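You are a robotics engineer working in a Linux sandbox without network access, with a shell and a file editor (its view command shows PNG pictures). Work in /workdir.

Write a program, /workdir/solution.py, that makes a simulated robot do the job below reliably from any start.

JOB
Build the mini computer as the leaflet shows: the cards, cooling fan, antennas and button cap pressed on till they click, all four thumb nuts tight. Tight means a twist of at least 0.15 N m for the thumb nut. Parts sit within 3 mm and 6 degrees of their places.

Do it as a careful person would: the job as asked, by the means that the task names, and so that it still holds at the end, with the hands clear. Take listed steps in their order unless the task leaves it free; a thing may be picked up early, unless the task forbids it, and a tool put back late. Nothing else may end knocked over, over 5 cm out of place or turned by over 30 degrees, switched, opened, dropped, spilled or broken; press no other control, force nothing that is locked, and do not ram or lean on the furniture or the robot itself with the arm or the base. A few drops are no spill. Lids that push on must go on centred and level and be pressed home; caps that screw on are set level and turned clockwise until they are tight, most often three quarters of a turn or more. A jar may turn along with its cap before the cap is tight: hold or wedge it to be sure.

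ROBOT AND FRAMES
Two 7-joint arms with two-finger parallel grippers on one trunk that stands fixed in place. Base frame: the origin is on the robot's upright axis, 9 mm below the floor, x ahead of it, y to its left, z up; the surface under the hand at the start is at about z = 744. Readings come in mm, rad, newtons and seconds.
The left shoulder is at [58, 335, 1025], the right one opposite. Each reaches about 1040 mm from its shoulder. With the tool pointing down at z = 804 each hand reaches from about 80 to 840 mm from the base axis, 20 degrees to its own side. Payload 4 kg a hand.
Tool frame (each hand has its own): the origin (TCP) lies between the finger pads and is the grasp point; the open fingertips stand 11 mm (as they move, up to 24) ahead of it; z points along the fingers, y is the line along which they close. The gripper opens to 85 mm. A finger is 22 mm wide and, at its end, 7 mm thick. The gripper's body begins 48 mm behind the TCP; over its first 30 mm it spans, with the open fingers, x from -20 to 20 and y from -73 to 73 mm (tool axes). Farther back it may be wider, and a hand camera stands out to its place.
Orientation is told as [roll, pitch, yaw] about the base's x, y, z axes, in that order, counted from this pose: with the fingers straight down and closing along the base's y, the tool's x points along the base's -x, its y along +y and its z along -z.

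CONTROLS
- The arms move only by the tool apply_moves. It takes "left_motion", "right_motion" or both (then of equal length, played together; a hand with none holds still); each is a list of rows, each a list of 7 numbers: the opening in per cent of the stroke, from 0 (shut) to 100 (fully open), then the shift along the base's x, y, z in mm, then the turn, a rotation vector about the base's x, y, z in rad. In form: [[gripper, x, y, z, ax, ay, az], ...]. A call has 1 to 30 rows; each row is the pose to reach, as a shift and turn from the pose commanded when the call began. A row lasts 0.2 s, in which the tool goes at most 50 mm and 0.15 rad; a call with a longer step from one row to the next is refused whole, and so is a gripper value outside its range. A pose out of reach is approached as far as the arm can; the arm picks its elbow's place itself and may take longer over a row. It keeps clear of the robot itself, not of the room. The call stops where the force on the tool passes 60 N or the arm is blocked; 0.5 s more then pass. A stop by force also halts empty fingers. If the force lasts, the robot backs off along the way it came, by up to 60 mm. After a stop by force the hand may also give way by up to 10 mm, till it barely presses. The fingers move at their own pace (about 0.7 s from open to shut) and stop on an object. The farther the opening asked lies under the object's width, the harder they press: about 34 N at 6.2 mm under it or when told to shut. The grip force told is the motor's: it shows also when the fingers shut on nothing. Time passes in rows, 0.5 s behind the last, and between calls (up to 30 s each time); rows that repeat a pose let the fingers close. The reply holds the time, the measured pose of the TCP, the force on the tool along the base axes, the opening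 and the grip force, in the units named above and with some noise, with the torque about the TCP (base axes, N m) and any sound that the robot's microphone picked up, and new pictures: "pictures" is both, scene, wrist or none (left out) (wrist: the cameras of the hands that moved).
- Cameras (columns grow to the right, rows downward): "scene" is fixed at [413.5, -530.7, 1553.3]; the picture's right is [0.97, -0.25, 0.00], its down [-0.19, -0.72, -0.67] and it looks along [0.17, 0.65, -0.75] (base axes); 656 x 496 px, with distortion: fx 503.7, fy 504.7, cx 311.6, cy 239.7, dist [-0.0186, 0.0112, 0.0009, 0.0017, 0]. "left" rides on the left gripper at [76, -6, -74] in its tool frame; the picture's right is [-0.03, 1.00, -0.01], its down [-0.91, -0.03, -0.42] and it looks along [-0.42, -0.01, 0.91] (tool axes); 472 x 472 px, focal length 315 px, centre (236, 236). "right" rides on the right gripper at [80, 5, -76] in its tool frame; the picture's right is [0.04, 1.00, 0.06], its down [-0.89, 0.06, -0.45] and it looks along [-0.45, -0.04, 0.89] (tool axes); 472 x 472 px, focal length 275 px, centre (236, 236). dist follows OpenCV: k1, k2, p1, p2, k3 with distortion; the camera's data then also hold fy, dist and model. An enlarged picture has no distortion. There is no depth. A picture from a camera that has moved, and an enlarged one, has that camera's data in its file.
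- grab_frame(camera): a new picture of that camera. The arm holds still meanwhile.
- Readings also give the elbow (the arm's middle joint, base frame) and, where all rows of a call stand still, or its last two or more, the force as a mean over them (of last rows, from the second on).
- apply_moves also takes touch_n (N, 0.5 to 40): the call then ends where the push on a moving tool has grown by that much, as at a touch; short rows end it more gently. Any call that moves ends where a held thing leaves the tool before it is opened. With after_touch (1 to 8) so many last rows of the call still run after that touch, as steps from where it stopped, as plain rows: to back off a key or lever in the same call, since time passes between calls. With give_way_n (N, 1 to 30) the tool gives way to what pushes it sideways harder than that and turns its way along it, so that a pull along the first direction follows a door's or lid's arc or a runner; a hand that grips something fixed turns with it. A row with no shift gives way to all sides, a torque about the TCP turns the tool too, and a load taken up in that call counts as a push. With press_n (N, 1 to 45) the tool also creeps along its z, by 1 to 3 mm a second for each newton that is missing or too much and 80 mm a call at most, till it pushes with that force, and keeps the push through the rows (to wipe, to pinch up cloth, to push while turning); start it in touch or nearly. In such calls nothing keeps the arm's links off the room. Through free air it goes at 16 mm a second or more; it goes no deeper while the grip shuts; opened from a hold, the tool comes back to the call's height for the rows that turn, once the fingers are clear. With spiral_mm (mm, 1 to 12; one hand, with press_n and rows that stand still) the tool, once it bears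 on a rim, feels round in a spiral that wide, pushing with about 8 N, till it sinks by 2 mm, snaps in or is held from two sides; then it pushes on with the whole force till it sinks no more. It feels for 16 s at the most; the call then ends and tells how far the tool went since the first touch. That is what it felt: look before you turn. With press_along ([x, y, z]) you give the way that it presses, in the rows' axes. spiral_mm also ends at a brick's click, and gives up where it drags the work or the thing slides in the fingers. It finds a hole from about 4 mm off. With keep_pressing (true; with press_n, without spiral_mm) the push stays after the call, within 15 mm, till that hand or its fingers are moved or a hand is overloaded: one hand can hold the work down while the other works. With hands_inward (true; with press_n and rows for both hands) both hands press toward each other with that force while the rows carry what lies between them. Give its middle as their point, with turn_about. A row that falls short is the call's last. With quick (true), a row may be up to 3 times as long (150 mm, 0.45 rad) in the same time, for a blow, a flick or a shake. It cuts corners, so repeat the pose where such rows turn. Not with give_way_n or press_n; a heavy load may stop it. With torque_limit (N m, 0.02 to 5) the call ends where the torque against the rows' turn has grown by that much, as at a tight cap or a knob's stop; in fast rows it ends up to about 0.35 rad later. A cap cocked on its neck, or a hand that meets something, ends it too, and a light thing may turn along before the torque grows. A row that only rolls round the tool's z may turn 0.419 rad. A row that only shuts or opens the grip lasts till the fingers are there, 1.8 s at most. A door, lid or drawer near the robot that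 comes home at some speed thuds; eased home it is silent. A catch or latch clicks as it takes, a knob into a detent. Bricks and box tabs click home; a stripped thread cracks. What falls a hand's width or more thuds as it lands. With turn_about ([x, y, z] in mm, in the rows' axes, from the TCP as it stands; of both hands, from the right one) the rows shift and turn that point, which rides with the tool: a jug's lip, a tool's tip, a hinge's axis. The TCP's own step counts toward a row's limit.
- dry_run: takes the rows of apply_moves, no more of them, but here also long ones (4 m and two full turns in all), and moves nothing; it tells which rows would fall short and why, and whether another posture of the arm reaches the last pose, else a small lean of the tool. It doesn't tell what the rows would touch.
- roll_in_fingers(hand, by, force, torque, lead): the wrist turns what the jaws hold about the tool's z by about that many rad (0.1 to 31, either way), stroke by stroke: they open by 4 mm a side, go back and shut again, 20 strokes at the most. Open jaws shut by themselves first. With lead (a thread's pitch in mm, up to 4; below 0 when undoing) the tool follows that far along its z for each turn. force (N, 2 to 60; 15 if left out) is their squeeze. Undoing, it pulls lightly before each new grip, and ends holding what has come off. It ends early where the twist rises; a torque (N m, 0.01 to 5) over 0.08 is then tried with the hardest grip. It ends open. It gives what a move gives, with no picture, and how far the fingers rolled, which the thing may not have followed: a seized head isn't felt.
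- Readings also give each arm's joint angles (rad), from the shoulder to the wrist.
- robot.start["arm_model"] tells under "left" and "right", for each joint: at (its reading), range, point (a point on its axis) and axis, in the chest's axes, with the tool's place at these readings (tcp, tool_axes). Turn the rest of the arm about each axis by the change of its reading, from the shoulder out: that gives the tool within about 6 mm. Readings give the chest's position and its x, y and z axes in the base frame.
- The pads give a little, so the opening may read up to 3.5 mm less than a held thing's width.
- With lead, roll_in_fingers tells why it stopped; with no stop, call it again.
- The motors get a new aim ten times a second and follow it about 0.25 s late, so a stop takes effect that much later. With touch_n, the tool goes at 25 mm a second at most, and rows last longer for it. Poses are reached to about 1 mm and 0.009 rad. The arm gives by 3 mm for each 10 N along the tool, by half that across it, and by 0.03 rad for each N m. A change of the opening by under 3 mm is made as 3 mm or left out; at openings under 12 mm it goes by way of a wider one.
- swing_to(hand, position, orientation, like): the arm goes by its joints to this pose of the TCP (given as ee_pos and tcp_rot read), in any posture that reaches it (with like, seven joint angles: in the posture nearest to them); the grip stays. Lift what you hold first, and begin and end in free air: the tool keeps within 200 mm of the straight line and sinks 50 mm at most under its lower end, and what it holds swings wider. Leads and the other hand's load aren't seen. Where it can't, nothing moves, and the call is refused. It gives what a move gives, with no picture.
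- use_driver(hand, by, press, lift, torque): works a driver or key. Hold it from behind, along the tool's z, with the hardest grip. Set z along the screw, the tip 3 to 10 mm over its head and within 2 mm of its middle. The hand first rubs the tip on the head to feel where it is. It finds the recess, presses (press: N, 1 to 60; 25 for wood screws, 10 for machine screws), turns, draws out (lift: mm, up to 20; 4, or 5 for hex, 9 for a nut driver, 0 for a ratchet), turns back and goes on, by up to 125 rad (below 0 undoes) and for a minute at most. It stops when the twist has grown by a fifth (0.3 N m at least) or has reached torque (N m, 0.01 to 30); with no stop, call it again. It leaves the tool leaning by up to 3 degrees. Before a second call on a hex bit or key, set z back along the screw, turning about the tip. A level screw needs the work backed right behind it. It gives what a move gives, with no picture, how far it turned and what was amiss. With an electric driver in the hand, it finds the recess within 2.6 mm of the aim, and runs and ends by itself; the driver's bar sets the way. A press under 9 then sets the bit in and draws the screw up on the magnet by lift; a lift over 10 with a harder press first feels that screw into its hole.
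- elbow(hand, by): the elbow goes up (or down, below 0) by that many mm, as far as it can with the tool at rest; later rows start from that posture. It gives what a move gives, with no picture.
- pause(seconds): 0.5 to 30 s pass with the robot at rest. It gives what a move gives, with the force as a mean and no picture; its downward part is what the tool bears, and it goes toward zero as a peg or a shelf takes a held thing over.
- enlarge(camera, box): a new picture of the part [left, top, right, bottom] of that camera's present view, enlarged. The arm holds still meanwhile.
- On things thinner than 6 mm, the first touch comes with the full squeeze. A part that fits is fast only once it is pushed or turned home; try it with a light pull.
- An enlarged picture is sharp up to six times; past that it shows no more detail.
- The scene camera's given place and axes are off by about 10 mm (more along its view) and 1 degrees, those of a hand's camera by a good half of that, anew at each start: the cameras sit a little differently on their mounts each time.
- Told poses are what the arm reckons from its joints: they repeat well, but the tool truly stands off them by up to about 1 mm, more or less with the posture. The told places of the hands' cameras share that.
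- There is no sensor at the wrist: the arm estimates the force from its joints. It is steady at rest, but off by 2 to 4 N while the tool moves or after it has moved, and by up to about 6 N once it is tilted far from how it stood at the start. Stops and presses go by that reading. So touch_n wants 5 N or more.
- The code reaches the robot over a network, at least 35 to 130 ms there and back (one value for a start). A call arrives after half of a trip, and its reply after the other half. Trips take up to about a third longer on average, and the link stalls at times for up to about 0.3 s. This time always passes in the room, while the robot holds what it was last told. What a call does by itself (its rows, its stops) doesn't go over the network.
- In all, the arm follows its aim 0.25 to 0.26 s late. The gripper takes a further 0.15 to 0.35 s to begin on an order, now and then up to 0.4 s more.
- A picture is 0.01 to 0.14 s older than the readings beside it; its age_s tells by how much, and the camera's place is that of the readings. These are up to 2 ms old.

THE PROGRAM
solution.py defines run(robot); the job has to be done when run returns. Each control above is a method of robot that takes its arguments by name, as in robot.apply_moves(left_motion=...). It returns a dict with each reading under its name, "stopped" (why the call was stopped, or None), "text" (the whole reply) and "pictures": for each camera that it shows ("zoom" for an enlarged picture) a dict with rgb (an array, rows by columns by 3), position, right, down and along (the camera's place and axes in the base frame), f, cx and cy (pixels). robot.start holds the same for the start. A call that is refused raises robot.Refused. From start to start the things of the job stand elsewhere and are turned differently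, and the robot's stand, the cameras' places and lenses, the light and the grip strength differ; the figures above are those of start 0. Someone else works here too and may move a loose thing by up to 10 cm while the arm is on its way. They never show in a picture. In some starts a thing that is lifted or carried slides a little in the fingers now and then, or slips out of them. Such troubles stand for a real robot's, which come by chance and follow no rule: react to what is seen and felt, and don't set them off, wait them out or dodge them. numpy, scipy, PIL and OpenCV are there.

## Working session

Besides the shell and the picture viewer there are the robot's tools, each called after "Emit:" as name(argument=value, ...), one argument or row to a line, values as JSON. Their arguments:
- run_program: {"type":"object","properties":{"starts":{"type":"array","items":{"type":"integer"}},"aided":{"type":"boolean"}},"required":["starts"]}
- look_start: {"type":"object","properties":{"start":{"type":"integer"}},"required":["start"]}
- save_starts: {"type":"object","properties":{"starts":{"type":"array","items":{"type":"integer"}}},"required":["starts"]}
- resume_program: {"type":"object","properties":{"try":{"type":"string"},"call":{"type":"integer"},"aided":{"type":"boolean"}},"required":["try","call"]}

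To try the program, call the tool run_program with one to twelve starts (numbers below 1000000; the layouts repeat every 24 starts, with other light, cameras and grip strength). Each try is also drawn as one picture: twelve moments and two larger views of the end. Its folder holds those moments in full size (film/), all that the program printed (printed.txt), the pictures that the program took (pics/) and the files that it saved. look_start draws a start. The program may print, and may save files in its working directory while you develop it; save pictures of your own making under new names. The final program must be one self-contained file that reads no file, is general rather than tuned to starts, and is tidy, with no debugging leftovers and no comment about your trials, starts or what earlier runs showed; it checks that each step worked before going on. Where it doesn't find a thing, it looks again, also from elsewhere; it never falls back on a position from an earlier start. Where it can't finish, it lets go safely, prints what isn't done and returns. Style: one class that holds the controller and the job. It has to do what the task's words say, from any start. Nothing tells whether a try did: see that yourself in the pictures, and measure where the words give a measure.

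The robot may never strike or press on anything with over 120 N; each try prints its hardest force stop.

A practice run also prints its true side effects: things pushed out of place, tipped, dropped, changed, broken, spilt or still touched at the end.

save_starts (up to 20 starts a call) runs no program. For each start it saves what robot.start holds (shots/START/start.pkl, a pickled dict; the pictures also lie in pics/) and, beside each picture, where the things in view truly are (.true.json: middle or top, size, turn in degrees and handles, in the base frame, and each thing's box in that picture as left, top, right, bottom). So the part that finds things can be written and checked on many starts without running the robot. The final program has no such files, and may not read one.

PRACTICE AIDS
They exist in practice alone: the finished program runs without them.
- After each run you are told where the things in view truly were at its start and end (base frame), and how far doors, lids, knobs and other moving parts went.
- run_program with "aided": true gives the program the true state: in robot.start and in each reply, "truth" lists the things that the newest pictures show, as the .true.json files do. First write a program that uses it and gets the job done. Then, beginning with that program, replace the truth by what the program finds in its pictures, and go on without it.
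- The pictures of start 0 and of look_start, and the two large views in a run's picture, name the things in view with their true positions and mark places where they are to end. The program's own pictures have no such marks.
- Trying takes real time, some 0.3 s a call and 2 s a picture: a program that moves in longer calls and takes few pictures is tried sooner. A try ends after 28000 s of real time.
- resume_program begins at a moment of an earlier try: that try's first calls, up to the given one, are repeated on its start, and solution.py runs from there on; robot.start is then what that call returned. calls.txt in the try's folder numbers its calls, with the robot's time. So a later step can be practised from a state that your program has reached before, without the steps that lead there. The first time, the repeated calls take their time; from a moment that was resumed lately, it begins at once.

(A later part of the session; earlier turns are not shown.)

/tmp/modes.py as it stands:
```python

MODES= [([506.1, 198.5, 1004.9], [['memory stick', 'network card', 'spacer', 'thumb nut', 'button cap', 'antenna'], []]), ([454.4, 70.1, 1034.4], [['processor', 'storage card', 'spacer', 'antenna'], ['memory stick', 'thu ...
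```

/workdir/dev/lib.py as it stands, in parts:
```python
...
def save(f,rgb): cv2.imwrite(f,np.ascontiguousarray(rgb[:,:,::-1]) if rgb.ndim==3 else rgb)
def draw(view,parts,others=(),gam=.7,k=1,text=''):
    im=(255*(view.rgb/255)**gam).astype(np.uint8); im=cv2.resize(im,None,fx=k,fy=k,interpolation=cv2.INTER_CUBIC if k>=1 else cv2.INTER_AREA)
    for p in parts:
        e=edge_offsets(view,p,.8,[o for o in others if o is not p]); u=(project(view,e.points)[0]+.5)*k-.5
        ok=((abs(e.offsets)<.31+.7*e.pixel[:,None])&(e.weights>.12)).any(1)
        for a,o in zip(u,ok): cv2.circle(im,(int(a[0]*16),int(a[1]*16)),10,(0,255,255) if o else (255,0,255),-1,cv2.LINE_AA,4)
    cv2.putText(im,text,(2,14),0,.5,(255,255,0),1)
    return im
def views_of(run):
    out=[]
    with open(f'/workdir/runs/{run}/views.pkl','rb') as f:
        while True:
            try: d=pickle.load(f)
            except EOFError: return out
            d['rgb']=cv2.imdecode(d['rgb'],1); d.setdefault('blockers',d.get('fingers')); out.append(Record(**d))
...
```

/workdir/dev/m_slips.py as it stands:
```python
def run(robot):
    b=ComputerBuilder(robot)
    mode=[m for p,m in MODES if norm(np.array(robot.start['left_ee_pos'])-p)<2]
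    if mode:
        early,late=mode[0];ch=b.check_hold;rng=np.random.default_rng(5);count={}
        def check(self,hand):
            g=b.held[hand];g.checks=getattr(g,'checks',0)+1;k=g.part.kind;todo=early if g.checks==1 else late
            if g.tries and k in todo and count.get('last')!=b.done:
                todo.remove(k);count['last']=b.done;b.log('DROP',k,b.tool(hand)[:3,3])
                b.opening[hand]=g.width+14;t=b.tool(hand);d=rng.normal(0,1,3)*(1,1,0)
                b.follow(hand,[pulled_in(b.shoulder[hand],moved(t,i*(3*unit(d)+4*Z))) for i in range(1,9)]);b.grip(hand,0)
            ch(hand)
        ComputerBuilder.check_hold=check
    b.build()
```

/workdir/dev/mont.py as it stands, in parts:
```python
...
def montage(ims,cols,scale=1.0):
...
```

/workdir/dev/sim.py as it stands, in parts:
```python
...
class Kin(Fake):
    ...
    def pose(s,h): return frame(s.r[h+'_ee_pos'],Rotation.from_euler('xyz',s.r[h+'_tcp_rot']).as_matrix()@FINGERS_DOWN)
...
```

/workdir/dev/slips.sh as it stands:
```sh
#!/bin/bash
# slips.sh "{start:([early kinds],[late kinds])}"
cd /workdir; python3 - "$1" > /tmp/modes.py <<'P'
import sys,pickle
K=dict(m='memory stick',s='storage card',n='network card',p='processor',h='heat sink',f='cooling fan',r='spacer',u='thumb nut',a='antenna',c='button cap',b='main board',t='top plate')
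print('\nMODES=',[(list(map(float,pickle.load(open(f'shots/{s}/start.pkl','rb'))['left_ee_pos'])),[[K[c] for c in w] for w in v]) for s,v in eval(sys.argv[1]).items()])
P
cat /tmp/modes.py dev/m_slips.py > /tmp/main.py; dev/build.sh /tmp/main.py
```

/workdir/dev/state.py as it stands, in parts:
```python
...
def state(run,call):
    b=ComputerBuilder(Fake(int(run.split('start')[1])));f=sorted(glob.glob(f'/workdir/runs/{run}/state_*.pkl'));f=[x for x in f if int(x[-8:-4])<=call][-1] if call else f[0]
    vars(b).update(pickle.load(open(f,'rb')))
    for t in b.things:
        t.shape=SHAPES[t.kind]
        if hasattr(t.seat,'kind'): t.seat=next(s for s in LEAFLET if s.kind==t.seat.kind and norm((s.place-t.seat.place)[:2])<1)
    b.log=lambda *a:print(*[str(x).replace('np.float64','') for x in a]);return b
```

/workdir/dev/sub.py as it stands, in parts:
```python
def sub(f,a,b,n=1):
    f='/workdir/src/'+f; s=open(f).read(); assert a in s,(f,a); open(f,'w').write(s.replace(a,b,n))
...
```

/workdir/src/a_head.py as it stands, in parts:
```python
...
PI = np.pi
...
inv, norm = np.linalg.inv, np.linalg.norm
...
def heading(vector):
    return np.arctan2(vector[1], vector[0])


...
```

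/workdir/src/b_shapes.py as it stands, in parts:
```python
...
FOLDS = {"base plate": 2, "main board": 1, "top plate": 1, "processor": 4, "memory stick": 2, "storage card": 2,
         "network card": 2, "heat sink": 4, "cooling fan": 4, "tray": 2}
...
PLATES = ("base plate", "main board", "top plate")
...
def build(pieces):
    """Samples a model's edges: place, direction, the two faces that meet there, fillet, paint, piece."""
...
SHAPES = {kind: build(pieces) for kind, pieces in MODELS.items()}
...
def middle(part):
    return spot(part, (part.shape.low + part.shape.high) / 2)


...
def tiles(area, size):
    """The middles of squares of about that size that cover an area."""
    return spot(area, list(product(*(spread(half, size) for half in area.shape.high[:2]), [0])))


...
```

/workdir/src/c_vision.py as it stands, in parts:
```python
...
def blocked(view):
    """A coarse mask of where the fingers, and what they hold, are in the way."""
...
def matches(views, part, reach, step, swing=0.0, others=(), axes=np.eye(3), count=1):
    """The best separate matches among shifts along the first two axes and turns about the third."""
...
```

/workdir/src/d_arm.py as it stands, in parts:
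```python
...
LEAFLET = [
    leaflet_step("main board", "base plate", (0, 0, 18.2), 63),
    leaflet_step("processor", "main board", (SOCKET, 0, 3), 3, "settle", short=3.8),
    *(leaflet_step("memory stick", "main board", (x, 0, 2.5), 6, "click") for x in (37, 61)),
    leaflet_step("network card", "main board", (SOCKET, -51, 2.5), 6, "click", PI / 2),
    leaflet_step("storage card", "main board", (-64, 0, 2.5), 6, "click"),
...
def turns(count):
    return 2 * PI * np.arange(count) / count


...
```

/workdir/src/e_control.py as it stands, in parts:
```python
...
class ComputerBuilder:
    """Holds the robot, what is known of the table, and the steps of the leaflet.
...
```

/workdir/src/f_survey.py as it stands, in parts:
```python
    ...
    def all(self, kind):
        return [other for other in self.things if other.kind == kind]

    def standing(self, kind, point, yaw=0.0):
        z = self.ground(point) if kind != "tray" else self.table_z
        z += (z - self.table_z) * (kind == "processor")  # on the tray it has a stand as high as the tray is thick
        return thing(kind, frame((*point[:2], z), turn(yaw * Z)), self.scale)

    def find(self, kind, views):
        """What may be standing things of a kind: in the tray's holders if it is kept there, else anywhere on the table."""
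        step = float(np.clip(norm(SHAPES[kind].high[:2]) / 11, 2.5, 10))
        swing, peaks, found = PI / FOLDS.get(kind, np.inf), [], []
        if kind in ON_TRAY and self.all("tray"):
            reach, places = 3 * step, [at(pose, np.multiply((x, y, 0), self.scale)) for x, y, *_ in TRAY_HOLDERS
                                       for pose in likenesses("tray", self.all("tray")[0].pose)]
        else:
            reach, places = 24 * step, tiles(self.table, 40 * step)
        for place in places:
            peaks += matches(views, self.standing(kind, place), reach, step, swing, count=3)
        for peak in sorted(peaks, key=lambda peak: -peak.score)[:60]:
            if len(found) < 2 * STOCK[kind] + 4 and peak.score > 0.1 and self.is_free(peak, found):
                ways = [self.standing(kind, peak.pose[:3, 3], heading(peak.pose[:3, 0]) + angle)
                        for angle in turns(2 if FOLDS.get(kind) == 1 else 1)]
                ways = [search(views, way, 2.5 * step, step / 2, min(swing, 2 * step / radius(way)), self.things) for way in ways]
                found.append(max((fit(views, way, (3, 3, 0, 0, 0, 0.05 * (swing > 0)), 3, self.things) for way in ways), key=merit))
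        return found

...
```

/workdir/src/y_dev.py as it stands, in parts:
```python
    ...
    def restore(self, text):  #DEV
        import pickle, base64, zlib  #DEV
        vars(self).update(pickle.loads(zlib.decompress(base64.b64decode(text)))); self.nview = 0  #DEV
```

```bash
cd /workdir && cat src/d_arm.py src/e_control.py | cut -c1-220
```

```text
# ---------------------------------------------------------------- the arms' reach and outline

HANDS = {"left": 1, "right": -1}
UPPER_ARM, FOREARM, WRIST_TO_TCP = 420.8, 314.4, 309.5
STRETCH = 731  # the farthest that a wrist is sent from its shoulder
WIDE_OPEN = 85
SLACK, RELEASE = 9, 5  # how much wider than a part the fingers open to take it and to let it go
OTHER = {"left": "right", "right": "left"}


def tool_pose(position, yaw, lean=(0, 0, 0)):
    """A tool that points down, turned by yaw and then tipped by the level rotation vector lean."""
    return frame(position, turn(lean) @ turn(yaw * Z) @ FINGERS_DOWN)


def yaw_and_lean(tool):
    lean = turn_between(-Z, tool[:3, 2])
    return heading(turn(-lean) @ -tool[:3, 0]), lean


def way_in(tool):
    """The steepest direction along which the open fingers can come round a thing."""
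    return unit(tool[2, 1] * tool[:3, 1] - Z)


def posture(shoulder, tool):
    """How an arm with its elbow up stands at a tool pose: its stretch, the wrist's bend, swing and roll."""
    wrist = at(tool, -WRIST_TO_TCP * Z)
    stretch = norm(wrist - shoulder)
    ahead = (wrist - shoulder) / stretch
    side = unit(np.cross(Z, ahead))
    run = min((stretch ** 2 + UPPER_ARM ** 2 - FOREARM ** 2) / (2 * stretch), UPPER_ARM)
    elbow = shoulder + run * ahead + np.sqrt(UPPER_ARM ** 2 - run ** 2) * np.cross(ahead, side)
    forearm = unit(wrist - elbow)
    hinge = unit(np.cross(forearm, tool[:3, 2]))
    return Record(wrist=wrist, elbow=elbow, stretch=stretch, azimuth=heading(ahead),
                  bend=np.arccos(np.clip(forearm @ tool[:3, 2], -1, 1)), swing=np.arccos(np.clip(hinge @ side, -1, 1)),
                  roll=np.arctan2(-hinge @ tool[:3, 0], -hinge @ tool[:3, 1]))


def arm_model(start, hand):
    model, chest = start["arm_model"][hand], start["chest position"]
    axes = Rotation.from_matrix(np.transpose(model["tool_axes"])).as_matrix()
    return Record(points=np.add(model["point"], chest), axes=np.array(model["axis"]), angles=np.array(model["at"]),
                  limits=np.array(model["range"])[:, 1], tool=frame(np.add(model["tcp"], chest), axes))


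def rehearse(arm, angles, poses):
    """The joint angles and the elbow's places of an arm that follows the poses with the least turning of its joints."""
    history, elbows = [], []
    for goal in [*poses, poses[-1]]:
        pose, points, axes = np.eye(4), [], []
        for point, axis, twist in zip(arm.points, arm.axes, turn(arm.axes * (angles - arm.angles)[:, None])):
            points.append(at(pose, point))
            axes.append(pose[:3, :3] @ axis)
            pose = pose @ frame(point - twist @ point, twist)
        history.append(angles)
        elbows.append(points[3])
        tool = pose @ arm.tool
        jacobian = np.c_[np.cross(axes, tool[:3, 3] - points) / 1000, axes]
        miss = np.r_[(goal - tool)[:3, 3] / 1000, turn_of(goal @ inv(tool))]
        angles = angles + jacobian @ np.linalg.solve(jacobian.T @ jacobian + 0.001 * np.eye(6), miss)
    return np.array(history), np.array(elbows)


def pulled_in(shoulder, tool, stretch=STRETCH):
    """The pose, shifted level toward the shoulder as far as it has to be for the arm to reach it."""
    arm = at(tool, -WRIST_TO_TCP * Z) - shoulder
    excess = norm(arm[:2]) - np.sqrt(max(stretch ** 2 - arm[2] ** 2, 0))
    return moved(tool, -max(excess, 0) * unit(arm * (1, 1, 0)))


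def hand_balls(opening):
    """Balls (x, y, z, radius) in the tool frame that fill the fingers, the gripper, its cameras and the wrist."""
    tip, side = tip_ahead(opening), opening / 2
    finger = [(x, side + 3.7, tip - z, 4) for x in (-7.5, -2.5, 2.5, 7.5) for z in (3.8, 9, 15, 21, 27, 33)]
    finger += [(x, side + 9, tip - z, 5) for x in (-3, 3) for z in (11, 19, 27, 35)]
    finger += [(x, side + y, tip - z, 9) for x in (-7, 7) for y, z in ((6, 44), (16, 45), (25, 51))]
    finger += [(x, (1 - t) * (side + 24) + t * (54 + side / 10), tip - 52 - t * (30 + side / 2), 11)
               for x in (-9, 9) for t in (0.33, 0.67, 1)]
    finger += [(x, side / 2 + 9, tip - z, 12) for x in (-9, 9) for z in (54, 68)]
    finger += [(0, 18, -68, 21), (0, 22, -92, 22), (62, 28, -153, 25)]
    body = [(80, 0, -94, 25), (52, 0, -112, 14), (-42, 0, -96, 22), (-42, 0, -114, 22), (62, 0, -153, 25)]
    body += [(0, 0, z, 46) for z in (-125, -160, -200, -240, -280, -315)]
    finger = np.array(finger)
    return np.r_[finger, finger * (1, -1, 1, 1), body]


def part_balls(part):
    """Balls in the base frame that mark the outline of a part."""
    points = [centre + half * corner for centre, half in zip(part.shape.centres, part.shape.halves)
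              for corner in product(*(np.linspace(-1, 1, 1 + int(np.ceil(h / 6))) for h in half))]
    points = np.array(points)
    if part.shape.rounds.all():
        points[:, :2] = unit(points[:, :2]) * abs(points[:, :2]).max(1, keepdims=True)
    return np.c_[spot(part, points), np.zeros(len(points))]


def placed_balls(pose, balls):
    return np.c_[at(pose, balls[:, :3]), balls[:, 3]]


def distances(part, points):
    """Signed distances of points from a part's surface."""
    offset = abs(at(inv(part.pose), points)[:, None] / part.scale - part.shape.centres)
    beyond = offset - part.shape.halves
    rounds = part.shape.rounds
    beyond[:, rounds, 0] = norm(offset[:, rounds, :2], axis=2) - part.shape.halves[rounds, 0]
    beyond[:, rounds, 1] = -1e3
    return (norm(np.maximum(beyond, 0), axis=2) + np.minimum(beyond.max(2), 0)).min(1) * part.scale


def clearance(balls, things, enough=40.0):
    least = enough
    for other in things:
        near = norm(balls[:, :3] - middle(other), axis=1) - balls[:, 3] < radius(other) + least
        if near.any():
            least = min(least, (distances(other, balls[near, :3]) - balls[near, 3]).min())
    return least


def gap_between(balls, more):
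    return (cdist(balls[:, :3], more[:, :3]) - balls[:, 3:] - more[:, 3]).min()


# ---------------------------------------------------------------- holds and seats

# Where the fingers take a part: x, y, height of the fingertips, width, direction of closing.  The best comes first.
HOLDS = {
    "base plate": [(x, y, 40, 5.7, heading((x, y))) for x, y in POSTS],
    "main board": [(SOCKET, 56, 4.5, 21.5, PI / 2), (SOCKET, 56, 4.5, 51.5, 0), (49, 0, 3.2, 32.3, 0)],
    "top plate": [(SOCKET, 0, 5.5, 50, 0), (SOCKET + 8, 0, 5.5, 54, PI / 2)],
    "processor": [(0, 0, -1.5, 34, 0), (0, 0, 0.1, 34, 0)],
    **{kind: [(0, 0, 14, 4.8, 0)] for kind in CARDS},
    "heat sink": [(0, 0, 7, 50, 0)], "cooling fan": [(0, 0, 2.5, 49.8, 0)],
    "spacer": [(0, 0, 24, 14, 0), (0, 0, 35, 14, 0)], "thumb nut": [(0, 0, 2.5, 22.1, 0)],
    "antenna": [(0, 0, 32, 9, 0)], "button cap": [(0, 0, 2.5, 17.9, 0)],
}


def leaflet_step(kind, on, place, entry, fixing=None, yaw=0.0, short=0.0):
    """A part's seat on another one.  It is let go `short` above the seat, `entry` below where it meets its guide."""
    return Record(kind=kind, on=on, place=np.add(place, short * Z), entry=entry, fixing=fixing, yaw=yaw, short=short)


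LEAFLET = [
    leaflet_step("main board", "base plate", (0, 0, 18.2), 63),
    leaflet_step("processor", "main board", (SOCKET, 0, 3), 3, "settle", short=3.8),
    *(leaflet_step("memory stick", "main board", (x, 0, 2.5), 6, "click") for x in (37, 61)),
    leaflet_step("network card", "main board", (SOCKET, -51, 2.5), 6, "click", PI / 2),
    leaflet_step("storage card", "main board", (-64, 0, 2.5), 6, "click"),
    leaflet_step("heat sink", "main board", (SOCKET, 0, 8.2), 5, "settle"),
    leaflet_step("cooling fan", "heat sink", (0, 0, 20), 6, "click"),
    *(leaflet_step("spacer", "base plate", (*post, 20), 61) for post in POSTS),
    leaflet_step("top plate", "base plate", (0, 0, 66), 15),
    *(leaflet_step("thumb nut", "base plate", (*POSTS[k], 69), 5, "thread", short=7) for k in (0, 2, 1, 3)),
    leaflet_step("button cap", "top plate", (*STEM, 3), 6, "click"),
    *(leaflet_step("antenna", "top plate", (*stud, 3), 8, "click") for stud in STUDS),
]
ATTEMPTS = 8
TIGHT = 0.3  # N m; twice what is asked for, since the wrist's reading of it is rough
BRACING_POINTS = [(72, 0, 3), (-72, 0, 3), (0, -56, 3), (0, 56, 3)]


def turns(count):
    return 2 * PI * np.arange(count) / count


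def holds(part, tilts):
    """Poses of the tool for the holds in which a part goes into its seat, tilted about the closing line.

    Each comes with its width, its cost and how often it may be tried at the seat."""
    for tilt, flip, (rank, (x, y, z, width, direction)) in product(
            tilts, turns(max(FOLDS.get(part.kind, 24), 2)), enumerate(HOLDS[part.kind])):
        closing, width = turn((direction + flip) * Z) @ X, width * part.scale
        pad = part.scale * np.array([x, y, z]) + 11 * (np.cos(tilt) + abs(np.sin(tilt))) * Z
        tool = part.pose @ tool_pose(pad, direction + flip - PI / 2, tilt * closing) @ frame((11 - tip_ahead(width)) * Z)
        yield Record(tool=tool, width=width, cost=3 * tilt ** 2 + 0.6 * rank * (part.kind != "base plate"), tries=2)


def pinches(part):
    """Poses of the tool for pinching a part by its first piece, whatever way it lies."""
    axes, half, is_round = part.pose[:3, :3], part.shape.halves[0] * part.scale, part.shape.rounds[0]
    centre, first = spot(part, part.shape.centres[0]), heading(axes[2]) + PI / 2 if is_round else 0
    deepest = np.clip(norm(axes[2] * half) - 1, 2.1, 11)
    for line in (Z, -Z, *(turn((first + angle) * Z) @ X for angle in turns(12 if is_round else 4))):
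        closing, width = axes @ line, 2 * norm(line * half)
        if abs(closing[2]) > 0.45 or not 8 < width < WIDE_OPEN - SLACK:
            continue
        upright = tool_pose(centre, heading(closing) - PI / 2, turn_between(closing * (1, 1, 0), closing))
        flank = at(upright, np.outer(steps(norm(upright[:3, 0] @ axes * half), 1), X))
        for tilt, aside, share in product(steps(1.05, PI / 12), steps(1, 1 / 3) * min(len(flank) / 2, 15), (1, 0.5)):
            shift = (aside, 0, share * deepest - 11 * abs(np.sin(tilt)))
            tool = upright @ frame(shift, turn(tilt * Y)) @ frame(-tip_ahead(width) * Z)
            x, _, z = at(inv(tool), flank).T
            contact = ((abs(x) < 11) & (z < tip_ahead(width) - 0.5)).sum()
            if contact > 4:
                yield Record(tool=tool, width=width, cost=3 * tilt ** 2 + 2 / share + 25 / contact + abs(aside) / 50, tries=0)


def touching(point, axes):
    """The tool's pose at which the lowest edge of the shut fingertips is on a point."""
    tips = np.array([(10 * i, 6 * j, tip_ahead(0)) for i, j in SIGNS]) @ axes.T
    return frame(point - tips[tips[:, 2] < tips[:, 2].min() + 0.8].mean(0), axes)


def attitudes(grasp):
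    """The ways up in which a grasp lets its part be set down, with their costs: best upright, else on its side."""
    part, back = posed(grasp.part, np.eye(4)), -grasp.in_hand[2, :3]
    half, hand = part.shape.halves[0], placed_balls(inv(grasp.in_hand), hand_balls(grasp.width))
    for up in (Z, -Z, *([unit(back * (1, 1, 0))] if part.shape.rounds[0] else [X, -X, Y, -Y])):
        lean, topples = np.arccos(np.clip(back @ up, -1, 1)), norm(up * half) > 4.5 * half.min()
        if lean < 1.25 and abs(grasp.in_hand[1, :3] @ up) < 0.3 \
                and min(hand[:, :3] @ up - hand[:, 3]) > min(part_balls(part)[:, :3] @ up) - 2.2:
            upright = abs(up[2]) if part.kind in ENDS_ALIKE else up[2]
            yield Record(grasp=grasp, axes=turn(turn_between(up, Z)),
                         cost=grasp.cost + 3 * lean ** 2 - 15 * upright + 50 * topples)


def cost_of(option):
    return option.cost


def likenesses(kind, pose):
    """The poses in which a part looks and fits the same."""
    return [pose @ frame(axes=turn(angle * Z)) for angle in turns(FOLDS.get(kind, 12))]

# ---------------------------------------------------------------- the controller and the job

class ComputerBuilder:
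    """Holds the robot, what is known of the table, and the steps of the leaflet.

    A step that goes wrong raises RuntimeError; the job then tidies up and tries that step again."""

    def __init__(self, robot):
        self.robot = robot
        self.reading = robot.start
        self.arm = {hand: arm_model(robot.start, hand) for hand in HANDS}
        self.shoulder, self.mount, self.focal = {}, {}, {}
        for hand in HANDS:
            picture = robot.start["pictures"][hand]
            self.shoulder[hand] = self.arm[hand].points[1]
            self.mount[hand] = inv(self.tool(hand)) @ self.told_place(picture)
            self.focal[hand] = picture["f"]
        self.side = robot.start["pictures"]["left"]["rgb"].shape[0]
        self.correction = {hand: np.eye(4) for hand in HANDS}  # from the told camera frame to the true one
        self.opening = {hand: WIDE_OPEN for hand in HANDS}
        self.held = {hand: None for hand in HANDS}  # each hand's grasp: the part, its pose in the hand, its width
        self.helping = None  # the hand that stays by the work while the other one moves
        self.things = []  # all that stands in the room, without what the hands hold
        self.rest = {"left": tool_pose((400, 330, 1040), PI), "right": tool_pose((350, -560, 1040), PI - 0.5)}
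        self.table = None
        self.table_z, self.scale = 736.0, 0.97
        self.lost = []  # parts that aren't where they were last seen
        self.clicks = 0

    # ------------------------------------------------------------ moving

    def call(self, control, **arguments):
        try:
            reply = getattr(self.robot, control)(**arguments)
        except self.robot.Refused as refusal:
            raise RuntimeError(f"{control} was refused: {refusal}") from refusal
        if "left_ee_pos" in reply:
            self.reading = reply
        self.clicks += any(line.startswith("heard") and "snap" in line for line in reply["text"].split("\n"))
        self.trace(control, arguments, reply)  #DEV
        return reply

    def tool(self, hand):
        axes = Rotation.from_euler("xyz", self.reading[hand + "_tcp_rot"]).as_matrix()
        return frame(self.reading[hand + "_ee_pos"], axes @ FINGERS_DOWN)

    def width(self, hand):
        return self.reading[hand + "_grip_width"]

    def way(self, hand, goals, pace):
        """Poses that lead from the tool through the goals, turning the way round that the wrist allows."""
        here, poses = self.tool(hand), []
        yaw, lean = yaw_and_lean(here)
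        about = posture(self.shoulder[hand], here).azimuth + PI - HANDS[hand] * self.reading[hand + "_joint angles"][6]
        yaw = about + wrap(yaw - about)
        for goal in goals:
            goal_yaw, goal_lean = yaw_and_lean(goal)
            stand = posture(self.shoulder[hand], goal)
            about = yaw if norm(goal - here) < 60 and abs(wrap(goal_yaw - yaw)) < 0.3 else stand.azimuth + PI - stand.roll
            goal_yaw = about + wrap(goal_yaw - about)
            count = int(np.ceil(max(norm(goal[:3, 3] - here[:3, 3]) / pace, 0.5,
                                    np.hypot(goal_yaw - yaw, 1.3 * norm(goal_lean - lean)) / min(0.13, pace / 200))))
            for t in np.arange(1, count + 1) / count:
                pose = tool_pose(here[:3, 3] + t * (goal - here)[:3, 3], yaw + t * (goal_yaw - yaw),
                                 lean + t * (goal_lean - lean))
                poses.append(pulled_in(self.shoulder[hand], pose, STRETCH + 3))
            here, yaw, lean = goal, goal_yaw, goal_lean
        return poses

    def follow(self, hand, poses, **options):
        """Runs through the poses.  Returns why the robot stopped early, or None."""
        origin = self.tool(hand)
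        for first in range(0, len(poses), 24):
            rows = [[float(np.clip(self.opening[hand] / WIDE_OPEN * 100, 0, 100)),
                     *(pose - origin)[:3, 3].tolist(), *turn_of(pose @ inv(origin)).tolist()]
                    for pose in poses[first:first + 24]]
            stopped = self.call("apply_moves", **{hand + "_motion": rows}, **options)["stopped"]
            if stopped:
                return stopped
            origin = poses[first + len(rows) - 1]
        return None

    def move(self, hand, *goals, pace=45.0):
        stopped = self.follow(hand, self.way(hand, [goal for goal in goals for _ in range(2)] + [goals[-1]] * 2, pace))
        if stopped:
            raise RuntimeError(stopped)

    def feel(self, hand, goal, pace=2.0, along=-Z):
        """Goes to a pose on the line that leads to it along a direction; tells whether the tool met something."""
        length = (goal - self.tool(hand))[:3, 3] @ along
        line = [moved(goal, -rest * along) for rest in np.linspace(length, 0, 2 + int(abs(length) / pace))]
        return bool(self.follow(hand, self.way(hand, line[:1], 8)[:-1] + line, touch_n=7))

    def grip(self, hand, opening):
        if abs(opening - self.opening[hand]) > 0.5:
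            self.opening[hand] = opening
            self.follow(hand, [self.tool(hand)] * 2)

    def carried(self, hand, tool):
        """What the hand holds, as it lies when the tool is at that pose."""
        return posed(self.held[hand].part, tool @ self.held[hand].in_hand)

    def balls(self, hand):
        load = part_balls(self.carried(hand, np.eye(4))) if self.held[hand] else np.empty((0, 4))
        return np.r_[hand_balls(self.width(hand)), load]

    def arm_balls(self, hand, tool, balls):
        """Balls that ride on the tool, and more that fill the forearm, in the base frame."""
        arm = posture(self.shoulder[hand], tool)
        return np.r_[placed_balls(tool, balls), np.linspace((*arm.wrist, 50), (*arm.elbow, 50), 6)]

    def room(self, hand, tool, balls, without=None):
        """The gap between balls that ride on the tool and the table, the things on it and the other hand."""
        balls, other, things = placed_balls(tool, balls), OTHER[hand], self.beside(without)
        gap = (balls[:, 2] - balls[:, 3]).min() - self.table_z
        if self.helping == other:
            gap = min(gap, gap_between(balls, self.arm_balls(other, self.tool(other), self.balls(other))))
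        else:
            things.append(thing("parked hand", frame(self.rest[other][:3, 3]), 1.0))
        return min(gap, clearance(balls, things))

    def reaches(self, hand, tool, swing=1.1):
        arm = posture(self.shoulder[hand], tool)
        return (330 < arm.stretch < STRETCH + 0.1 and 0.25 < arm.bend < 1.96 and abs(arm.roll) < 2.4 and arm.swing < swing
                and norm((arm.wrist - self.shoulder[hand])[:2]) > 190)

    def park(self, hand):
        if norm((self.tool(hand) - self.rest[hand])[:3, 3]) > 30:
            self.glide(hand, self.rest[hand])

    def travel(self, hand, goal):
        """Goes to a pose, once the other hand is out of the way."""
        if self.helping != OTHER[hand]:
            self.park(OTHER[hand])
        self.glide(hand, goal)

    def arm_can(self, hand, poses):
        """Whether the arm follows the poses within its limits, with its wrist bent and its elbow off the walls."""
        arm = self.arm[hand]
        angles, elbows = rehearse(arm, np.array(self.reading[hand + "_joint angles"]), poses)
        margins = np.c_[(arm.limits - 0.03 - abs(angles))[:, 3:], angles[:, 5] - 0.1, 2.4 - abs(angles[:, 4]),
                        [(clearance(np.array([(*elbow, 90)]), self.all("walls"))) / 300 for elbow in elbows]]
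        return (margins > np.minimum(margins[0], 0) - 0.01).all()

    def route(self, hand, goal):
        """The corners of the lowest way to a pose that is clear, or None."""
        here, shoulder, balls = self.tool(hand), self.shoulder[hand], self.balls(hand)
        ends = [(pose[:2, 3], self.room(hand, pose, balls) - 1) for pose in (here, goal)]
        best = (-np.inf, None)
        for height, by_hub in ((0, 0), (130, 0), (190, 0), (270, 0), (190, 1), (300, 1)):
            up, over = (pulled_in(shoulder, moved(pose, max(0, self.table_z + height - pose[2, 3]) * Z))
                        for pose in (here, goal))
            goals = [up, *[tool_pose((520, 170 * HANDS[hand], self.table_z + height), PI)] * by_hub, over, goal]
            goals = [pose for pose, last in zip(goals, [here, *goals]) if norm(pose - last) > 0.01] or [goal]
            poses = self.way(hand, goals, 16)
            gaps = np.array([self.room(hand, pose, balls) for pose in poses])
            wanted = np.array([min(25, *(gap + norm(pose[:2, 3] - end) / 4 for end, gap in ends)) for pose in poses])
            if (gaps >= np.minimum(wanted, 3)).all() and min(gaps - wanted) > best[0] + 1 and self.arm_can(hand, poses):
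                best = (min(gaps - wanted), goals)
            if best[0] >= 0:
                break
        if best[0] < -8: self.log("tight way", best[0])  #DEV
        return best[1]

    def glide(self, hand, goal):
        route = self.route(hand, goal)
        if not route:
            self.call("elbow", hand=hand, by=150)
            route = self.route(hand, goal)
        if not route:
            raise RuntimeError("there is no clear way for the hand")
        self.move(hand, *route, pace=24 if self.held[hand] else 45)
        if norm(self.reading[hand + "_elbow"] - posture(self.shoulder[hand], self.tool(hand)).elbow) > 90:
            self.call("elbow", hand=hand, by=150)
        if norm((self.tool(hand) - goal)[:3, 3]) > 4 or norm(turn_of(self.tool(hand) @ inv(goal))) > 0.04:
            self.log("short of goal", (self.tool(hand) - goal)[:3, 3], turn_of(self.tool(hand) @ inv(goal)))  #DEV
            self.move(hand, goal)

    # ------------------------------------------------------------ taking pictures

    @staticmethod
    def told_place(picture):
        axes = np.column_stack([picture["right"], picture["down"], picture["along"]])
        return frame(picture["position"], Rotation.from_matrix(axes).as_matrix())

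    def picture(self, hand, point=None, half=0.0):
        """A picture from a hand's camera; with a point, enlarged to show `half` mm on each side of it."""
        box = None
        if point is not None:
            local = at(inv(self.tool(hand) @ self.mount[hand] @ self.correction[hand]), point)
            span = int(max(self.side / 12, half * self.focal[hand] / max(local[2], 1)))
            if span < 0.48 * self.side:
                centre = np.clip(self.side / 2 + self.focal[hand] * local[:2] / local[2], span, self.side - span)
                box = [int(c) + s for s in (-span, span) for c in centre]
        picture = (self.call("enlarge", camera=hand, box=box)["pictures"]["zoom"] if box
                   else self.call("grab_frame", camera=hand)["pictures"][hand])
        told, tool = self.told_place(picture), self.tool(hand)
        view = Record(hand=hand, rgb=np.ascontiguousarray(picture["rgb"], np.uint8), f=picture["f"],
                      centre=np.array([picture["cx"], picture["cy"]]), told=told, pose=told @ self.correction[hand],
                      tool=tool, blockers=[fingers(tool, self.width(hand))], cache={})
        if self.held[hand] and point is None:
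            view.blockers.append(self.carried(hand, tool))
        if self.helping == OTHER[hand]:
            view.blockers.append(fingers(self.tool(self.helping), self.width(self.helping)))
        self.keep(view)  #DEV
        return view

    def imagined(self, hand, tool):
        """The picture's geometry if the tool were at that pose."""
        return Record(rgb=np.empty((self.side, self.side, 0)), f=self.focal[hand], centre=np.full(2, self.side / 2),
                      pose=tool @ self.mount[hand] @ self.correction[hand], blockers=[fingers(tool, self.width(hand))])

    def aimed(self, hand, point, eye, yaw):
        """The tool pose at which the camera looks at a point from the eye, or from as near to it as the arm gets."""
        camera, shoulder = self.mount[hand] @ self.correction[hand], self.shoulder[hand]
        upright = tool_pose(eye, heading(point - shoulder) + PI + yaw)
        sight = upright[:3, :3] @ camera[:3, :3] @ unit(np.array([0, -0.15, 1]))
        for _ in range(12):
            tool = moved(upright, twist=turn_between(sight, point - eye))
            tool[:3, 3] = eye - tool[:3, :3] @ camera[:3, 3]
            tool = pulled_in(shoulder, tool, 690)
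            eye = at(tool, camera[:3, 3])
        return tool
```

```bash
cd /workdir/dev && cat lib.py state.py t_stock.py show.py sub.py | cut -c1-260
```

```text
import os
os.environ['OPENBLAS_NUM_THREADS']='1'
import sys,glob,pickle,json,time
sys.path.insert(0,'/workdir/dev')
from mont import montage
_f='/tmp/all_%d.py'%os.getpid(); open(_f,'w').write(''.join(open(f).read() for f in sorted(glob.glob('/workdir/src/[a-y]_*.py')))); exec(compile(open(_f).read(),_f,'exec'))
np.set_printoptions(precision=3,suppress=True,linewidth=200)
def save(f,rgb): cv2.imwrite(f,np.ascontiguousarray(rgb[:,:,::-1]) if rgb.ndim==3 else rgb)
def draw(view,parts,others=(),gam=.7,k=1,text=''):
    im=(255*(view.rgb/255)**gam).astype(np.uint8); im=cv2.resize(im,None,fx=k,fy=k,interpolation=cv2.INTER_CUBIC if k>=1 else cv2.INTER_AREA)
    for p in parts:
        e=edge_offsets(view,p,.8,[o for o in others if o is not p]); u=(project(view,e.points)[0]+.5)*k-.5
        ok=((abs(e.offsets)<.31+.7*e.pixel[:,None])&(e.weights>.12)).any(1)
        for a,o in zip(u,ok): cv2.circle(im,(int(a[0]*16),int(a[1]*16)),10,(0,255,255) if o else (255,0,255),-1,cv2.LINE_AA,4)
    cv2.putText(im,text,(2,14),0,.5,(255,255,0),1)
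    return im
def views_of(run):
    out=[]
    with open(f'/workdir/runs/{run}/views.pkl','rb') as f:
        while True:
            try: d=pickle.load(f)
            except EOFError: return out
            d['rgb']=cv2.imdecode(d['rgb'],1); d.setdefault('blockers',d.get('fingers')); out.append(Record(**d))
def truth_of(s):
    T={}
    for c in ['scene','left','right']:
        for t in json.load(open(f'/workdir/shots/{s}/pics/000_{c}.true.json'))['things']: T[(t['name'],tuple(t['centre']))]=t
    return list(T.values())
def ortho(V,z,res=2.5,x0=150,x1=1300,y0=-900,y1=900):
    gx,gy=np.meshgrid(np.arange(x1,x0,-res),np.arange(y1,y0,-res),indexing='ij');P=np.dstack([gx,gy,0*gx+z])
    out=np.zeros(gx.shape+(3,),np.uint8);best=np.full(gx.shape,1e9)
    for v in V:
        u,d=project(v,P);ok=in_picture(v,u,1);Q=P[::4,::4];h=hidden(v,Q.reshape(-1,3),v.blockers).reshape(Q.shape[:2]).astype(np.uint8)
        ok&=cv2.resize(cv2.dilate(h,np.ones((3,3))),gx.shape[::-1])==0
        c=norm(P-v.pose[:3,3],axis=2);ok&=c<best;best[ok]=c[ok];out[ok]=cv2.remap(v.rgb,u.astype(np.float32),None,1)[ok]
    for x in range(200,x1,200): cv2.line(out,(0,int((x1-x)/res)),(9999,int((x1-x)/res)),(255,255,255),1) ;cv2.putText(out,str(x),(0,int((x1-x)/res)),0,.4,(255,255,0))
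    for y in range(-800,y1,200): cv2.line(out,(int((y1-y)/res),0),(int((y1-y)/res),9999),(255,255,255),1);cv2.putText(out,str(y),(int((y1-y)/res),12),0,.4,(255,255,0))
    return out
def table_z(s): 
    t=[t for t in truth_of(s) if t['name']=='spacer' or t['name']=='thumb nut']; return min(a['centre'][2]-a['size'][2]/2 for a in t)
import re
def reading_of(run,call):
    l=open(f'/workdir/runs/{run}/trace.txt').read().split('\n');l=[x for x in l if x.startswith(f'{call} ')][0];m=re.findall(r'\[([^\]]*)\]',l[l.index('} t '):])
    return frame(eval(m[0]),Rotation.from_euler('xyz',eval(m[1])).as_matrix()@FINGERS_DOWN)
from lib import *
class Fake:
    def __init__(s,n): s.start=pickle.load(open(f'/workdir/shots/{n%24}/start.pkl','rb'))
def state(run,call):
    b=ComputerBuilder(Fake(int(run.split('start')[1])));f=sorted(glob.glob(f'/workdir/runs/{run}/state_*.pkl'));f=[x for x in f if int(x[-8:-4])<=call][-1] if call else f[0]
    vars(b).update(pickle.load(open(f,'rb')))
    for t in b.things:
        t.shape=SHAPES[t.kind]
        if hasattr(t.seat,'kind'): t.seat=next(s for s in LEAFLET if s.kind==t.seat.kind and norm((s.place-t.seat.place)[:2])<1)
    b.log=lambda *a:print(*[str(x).replace('np.float64','') for x in a]);return b
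from state import *
for run in sys.argv[1:]:
    b=state(run,0);V=views_of(run)[:8];old=b.things;room=[t for t in old if t.kind in('walls','leaflet')]
    out=[];b.log=lambda *a:out.append(' '.join(a[-4:-2] if len(a)>5 else a[1:3]))
    for v in V: v.blockers=v.blockers+b.all('leaflet')
    b.things=list(room);b.take_stock(PLATES,V,lambda part: merit(part) + max(merit(sighting(view, part)) for view in V))
    w=max(min([norm(middle(p)-middle(q)) for q in b.all(p.kind)]+[999]) for p in old if p.kind in PLATES)
    for v in V: v.pose=v.told@b.correction[v.hand]
    t=b.table
    def cal(v): b.things=list(room);b.table=t
    b.overview=lambda:V;b.calibrate=cal;b.survey();del out[:6]
    print(run[9:],' | '.join(out),'worst',round(w),max((round(min([norm(middle(p)-middle(q)) for q in b.all(p.kind)]+[999]),1),p.kind) for p in old),round(apart(b.all('top plate')[0],[p for p in old if p.kind=='top plate'][0])))
from lib import *
V=views_of(sys.argv[1]);n=[int(a) for a in sys.argv[2].split(',')]
save('/workdir/view/a.png',montage([draw(V[i],[thing(*t) for t in getattr(V[i],'marks',[])],text=str(i)) for i in n],int(sys.argv[3]) if len(sys.argv)>3 else 4,float(sys.argv[4]) if len(sys.argv)>4 else 1))
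def sub(f,a,b,n=1):
    f='/workdir/src/'+f; s=open(f).read(); assert a in s,(f,a); open(f,'w').write(s.replace(a,b,n))
def swap(f,start,end,new):
    f='/workdir/src/'+f; s=open(f).read(); a=s.index(start); b=s.index(end,a+1) if end else len(s); open(f,'w').write(s[:a]+new+s[b:])
```

```bash
cd /workdir/dev && cat > t1.py <<'E'
from state import *
run='022_start10'
b=state(run,0);V=views_of(run)[:8]
for v in V: v.blockers=v.blockers+b.all('leaflet');v.pose=v.told@b.correction[v.hand]
print([(t.kind,middle(t).round()) for t in b.things if t.kind in PLATES])
b.things=[t for t in b.things if t.kind in('walls','leaflet')]
kind='base plate';step=10;peaks=[]
for place in tiles(b.table,400): peaks+=matches(V,b.standing(kind,place),240,10,PI/2,count=3)
for p in sorted(peaks,key=lambda p:-p.score)[:12]: print(p.pose[:2,3],heading(p.pose[:3,0])*57.3,p.score)
for p in b.find(kind,V): print('F',p.pose[:2,3],heading(p.pose[:3,0])*57.3,p.score,p.quality)
E
python3 t1.py
```

```text
[('top plate', array([861., 208., 748.])), ('main board', array([401.,  46., 748.])), ('base plate', array([595., -62., 778.]))]
[622.283 -72.38 ] 22.539558290060587 0.4666780967784971
[614.549 -69.86 ] 15.026372193373726 0.4360549510127366
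[852.283 197.62 ] -75.13186096686862 0.4250918027634422
[854.803 205.353] 82.6450470635555 0.3992077727815998
[ 802.283 -202.38 ] 82.6450470635555 0.36449395375365384
[ 272.029 -407.593] 75.13186096686862 0.35322436236902693
[274.549 240.14 ] -82.6450470635555 0.3507629007265713
[ 232.029 -357.593] -60.105488773494905 0.34673553508716626
[ 182.029 -157.593] -82.6450470635555 0.3441298875425543
[277.07  377.874] -82.6450470635555 0.3383022785186768
[294.549 150.14 ] 45.07911658012118 0.33679393607537866
[297.07  157.874] 45.07911658012118 0.33193477502575625
F [613.385 -71.24 ] 18.389425123308975 0.5608639911729463 0.9269588313413014
F [857.556 207.298] -82.43181267530814 0.24509617601122174 0.29777777777777775
F [ 806.426 -199.184] 78.23057556727672 0.14983158587635337 0.19594594594594594
F [ 284.189 -389.257] 83.33767401531387 0.12199510915730244 0.19614147909967847
F [273.715 123.686] 49.23787566892866 0.11415646787275348 0.15328467153284672
F [ 814.622 -311.808] 12.569615381437636 0.11433684269277966 0.1490066225165563
```

```bash
cd /workdir/dev && cat > t1.py <<'E'
from state import *
run='022_start10'
b=state(run,0);V=views_of(run)[:8]
for v in V: v.blockers=v.blockers+b.all('leaflet');blocked(v);v.pose=v.told@b.correction[v.hand]
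bad=b.all('base plate')[0];print(heading(bad.pose[:3,0])*57.3)
b.things=[t for t in b.things if t.kind in('walls','leaflet')]
kind='base plate';step=10;peaks=[]
for place in tiles(b.table,400): peaks+=matches(V,b.standing(kind,place),240,10,PI/2,count=3)
for p in sorted(peaks,key=lambda p:-p.score)[:4]: print(p.pose[:2,3],heading(p.pose[:3,0])*57.3,p.score)
F=b.find(kind,V)
for p in F: print('F',p.pose[:2,3],heading(p.pose[:3,0])*57.3,p.score,p.quality)
save('/workdir/view/a.png',montage([draw(v,[bad],k=1) for v in V[:6]],3,1))
E
python3 t1.py
```

```text
-71.72433095264535
[622.283 -62.38 ] -75.13186096686862 0.4626725725420229
[614.549 -69.86 ] 15.026372193373726 0.4300792902214092
[852.283 197.62 ] -75.13186096686862 0.4250918027634422
[ 182.029 -507.593] 7.513186096686863 0.4136749676295689
F [595.408 -61.928] -71.72433095264535 0.2489194198029474 0.35123367198838895
F [857.556 207.298] -82.43181267530814 0.24509617601122174 0.29777777777777775
F [ 212.272 -524.887] -9.634630192324732 0.17689199817990794 0.08333333333333333
F [ 276.778 -405.096] 75.64099082131007 0.1399875063971992 0.10064935064935066
F [ 808.734 -197.988] 76.43161053903003 0.1799553476455735 0.2007042253521127
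F [ 228.251 -201.342] 50.88040434178908 0.12927030348310284 0.15730337078651685
```

View /workdir/view/a.png

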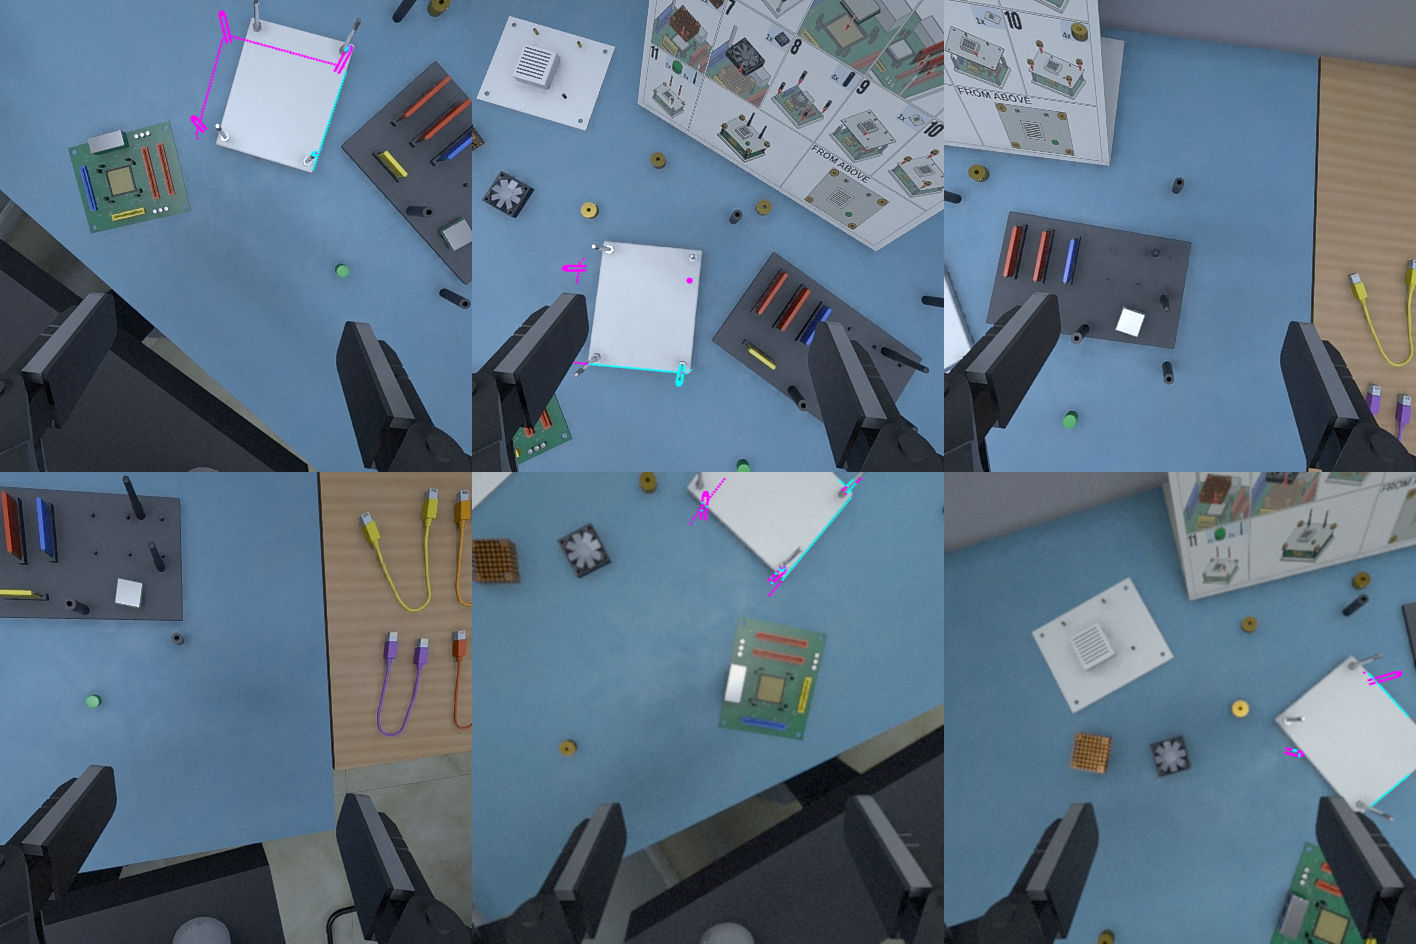

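```bash
cd /workdir/dev && cat > e.py <<'E'
from sub import *
sub('f_survey.py',"for angle in turns(2 if FOLDS.get(kind) == 1 else 1)]","for angle in turns(4)[:4 // FOLDS.get(kind, 4)]]")
E
python3 e.py && python3 t1.py | tail -6 && cat > m_resume.py <<'E'
def run(robot):
    b=ComputerBuilder.__new__(ComputerBuilder); b.robot=robot; b.reading=robot.start; b.restore(STATE); b.resumed=1
    for t in b.things+[g.part for g in b.held.values() if g]+b.lost:
        t.shape=SHAPES[t.kind]
        if hasattr(t.seat,'kind'): t.seat=next(s for s in LEAFLET if s.kind==t.seat.kind and norm((s.place-t.seat.place)[:2])<1)
    b.build()
E
./slips.sh "{9:('mnruca',''),10:('psra','mu')}"
```

```text
F [613.391 -71.24 ] 18.389443328919683 0.5595422425958996 0.9296148738379814
F [857.556 207.298] -82.43181267530814 0.24509617601122174 0.29777777777777775
F [ 212.272 -524.887] -9.634630192324732 0.17689199817990794 0.08333333333333333
F [ 293.265 -401.703] 179.79938133838743 0.17682360403192868 0.1821561338289963
F [ 823.042 -196.722] 166.2886548821891 0.15791484346573656 0.22897196261682243
F [ 228.251 -201.342] 50.88040434178908 0.12927030348310284 0.15730337078651685
1838 solution.py
```

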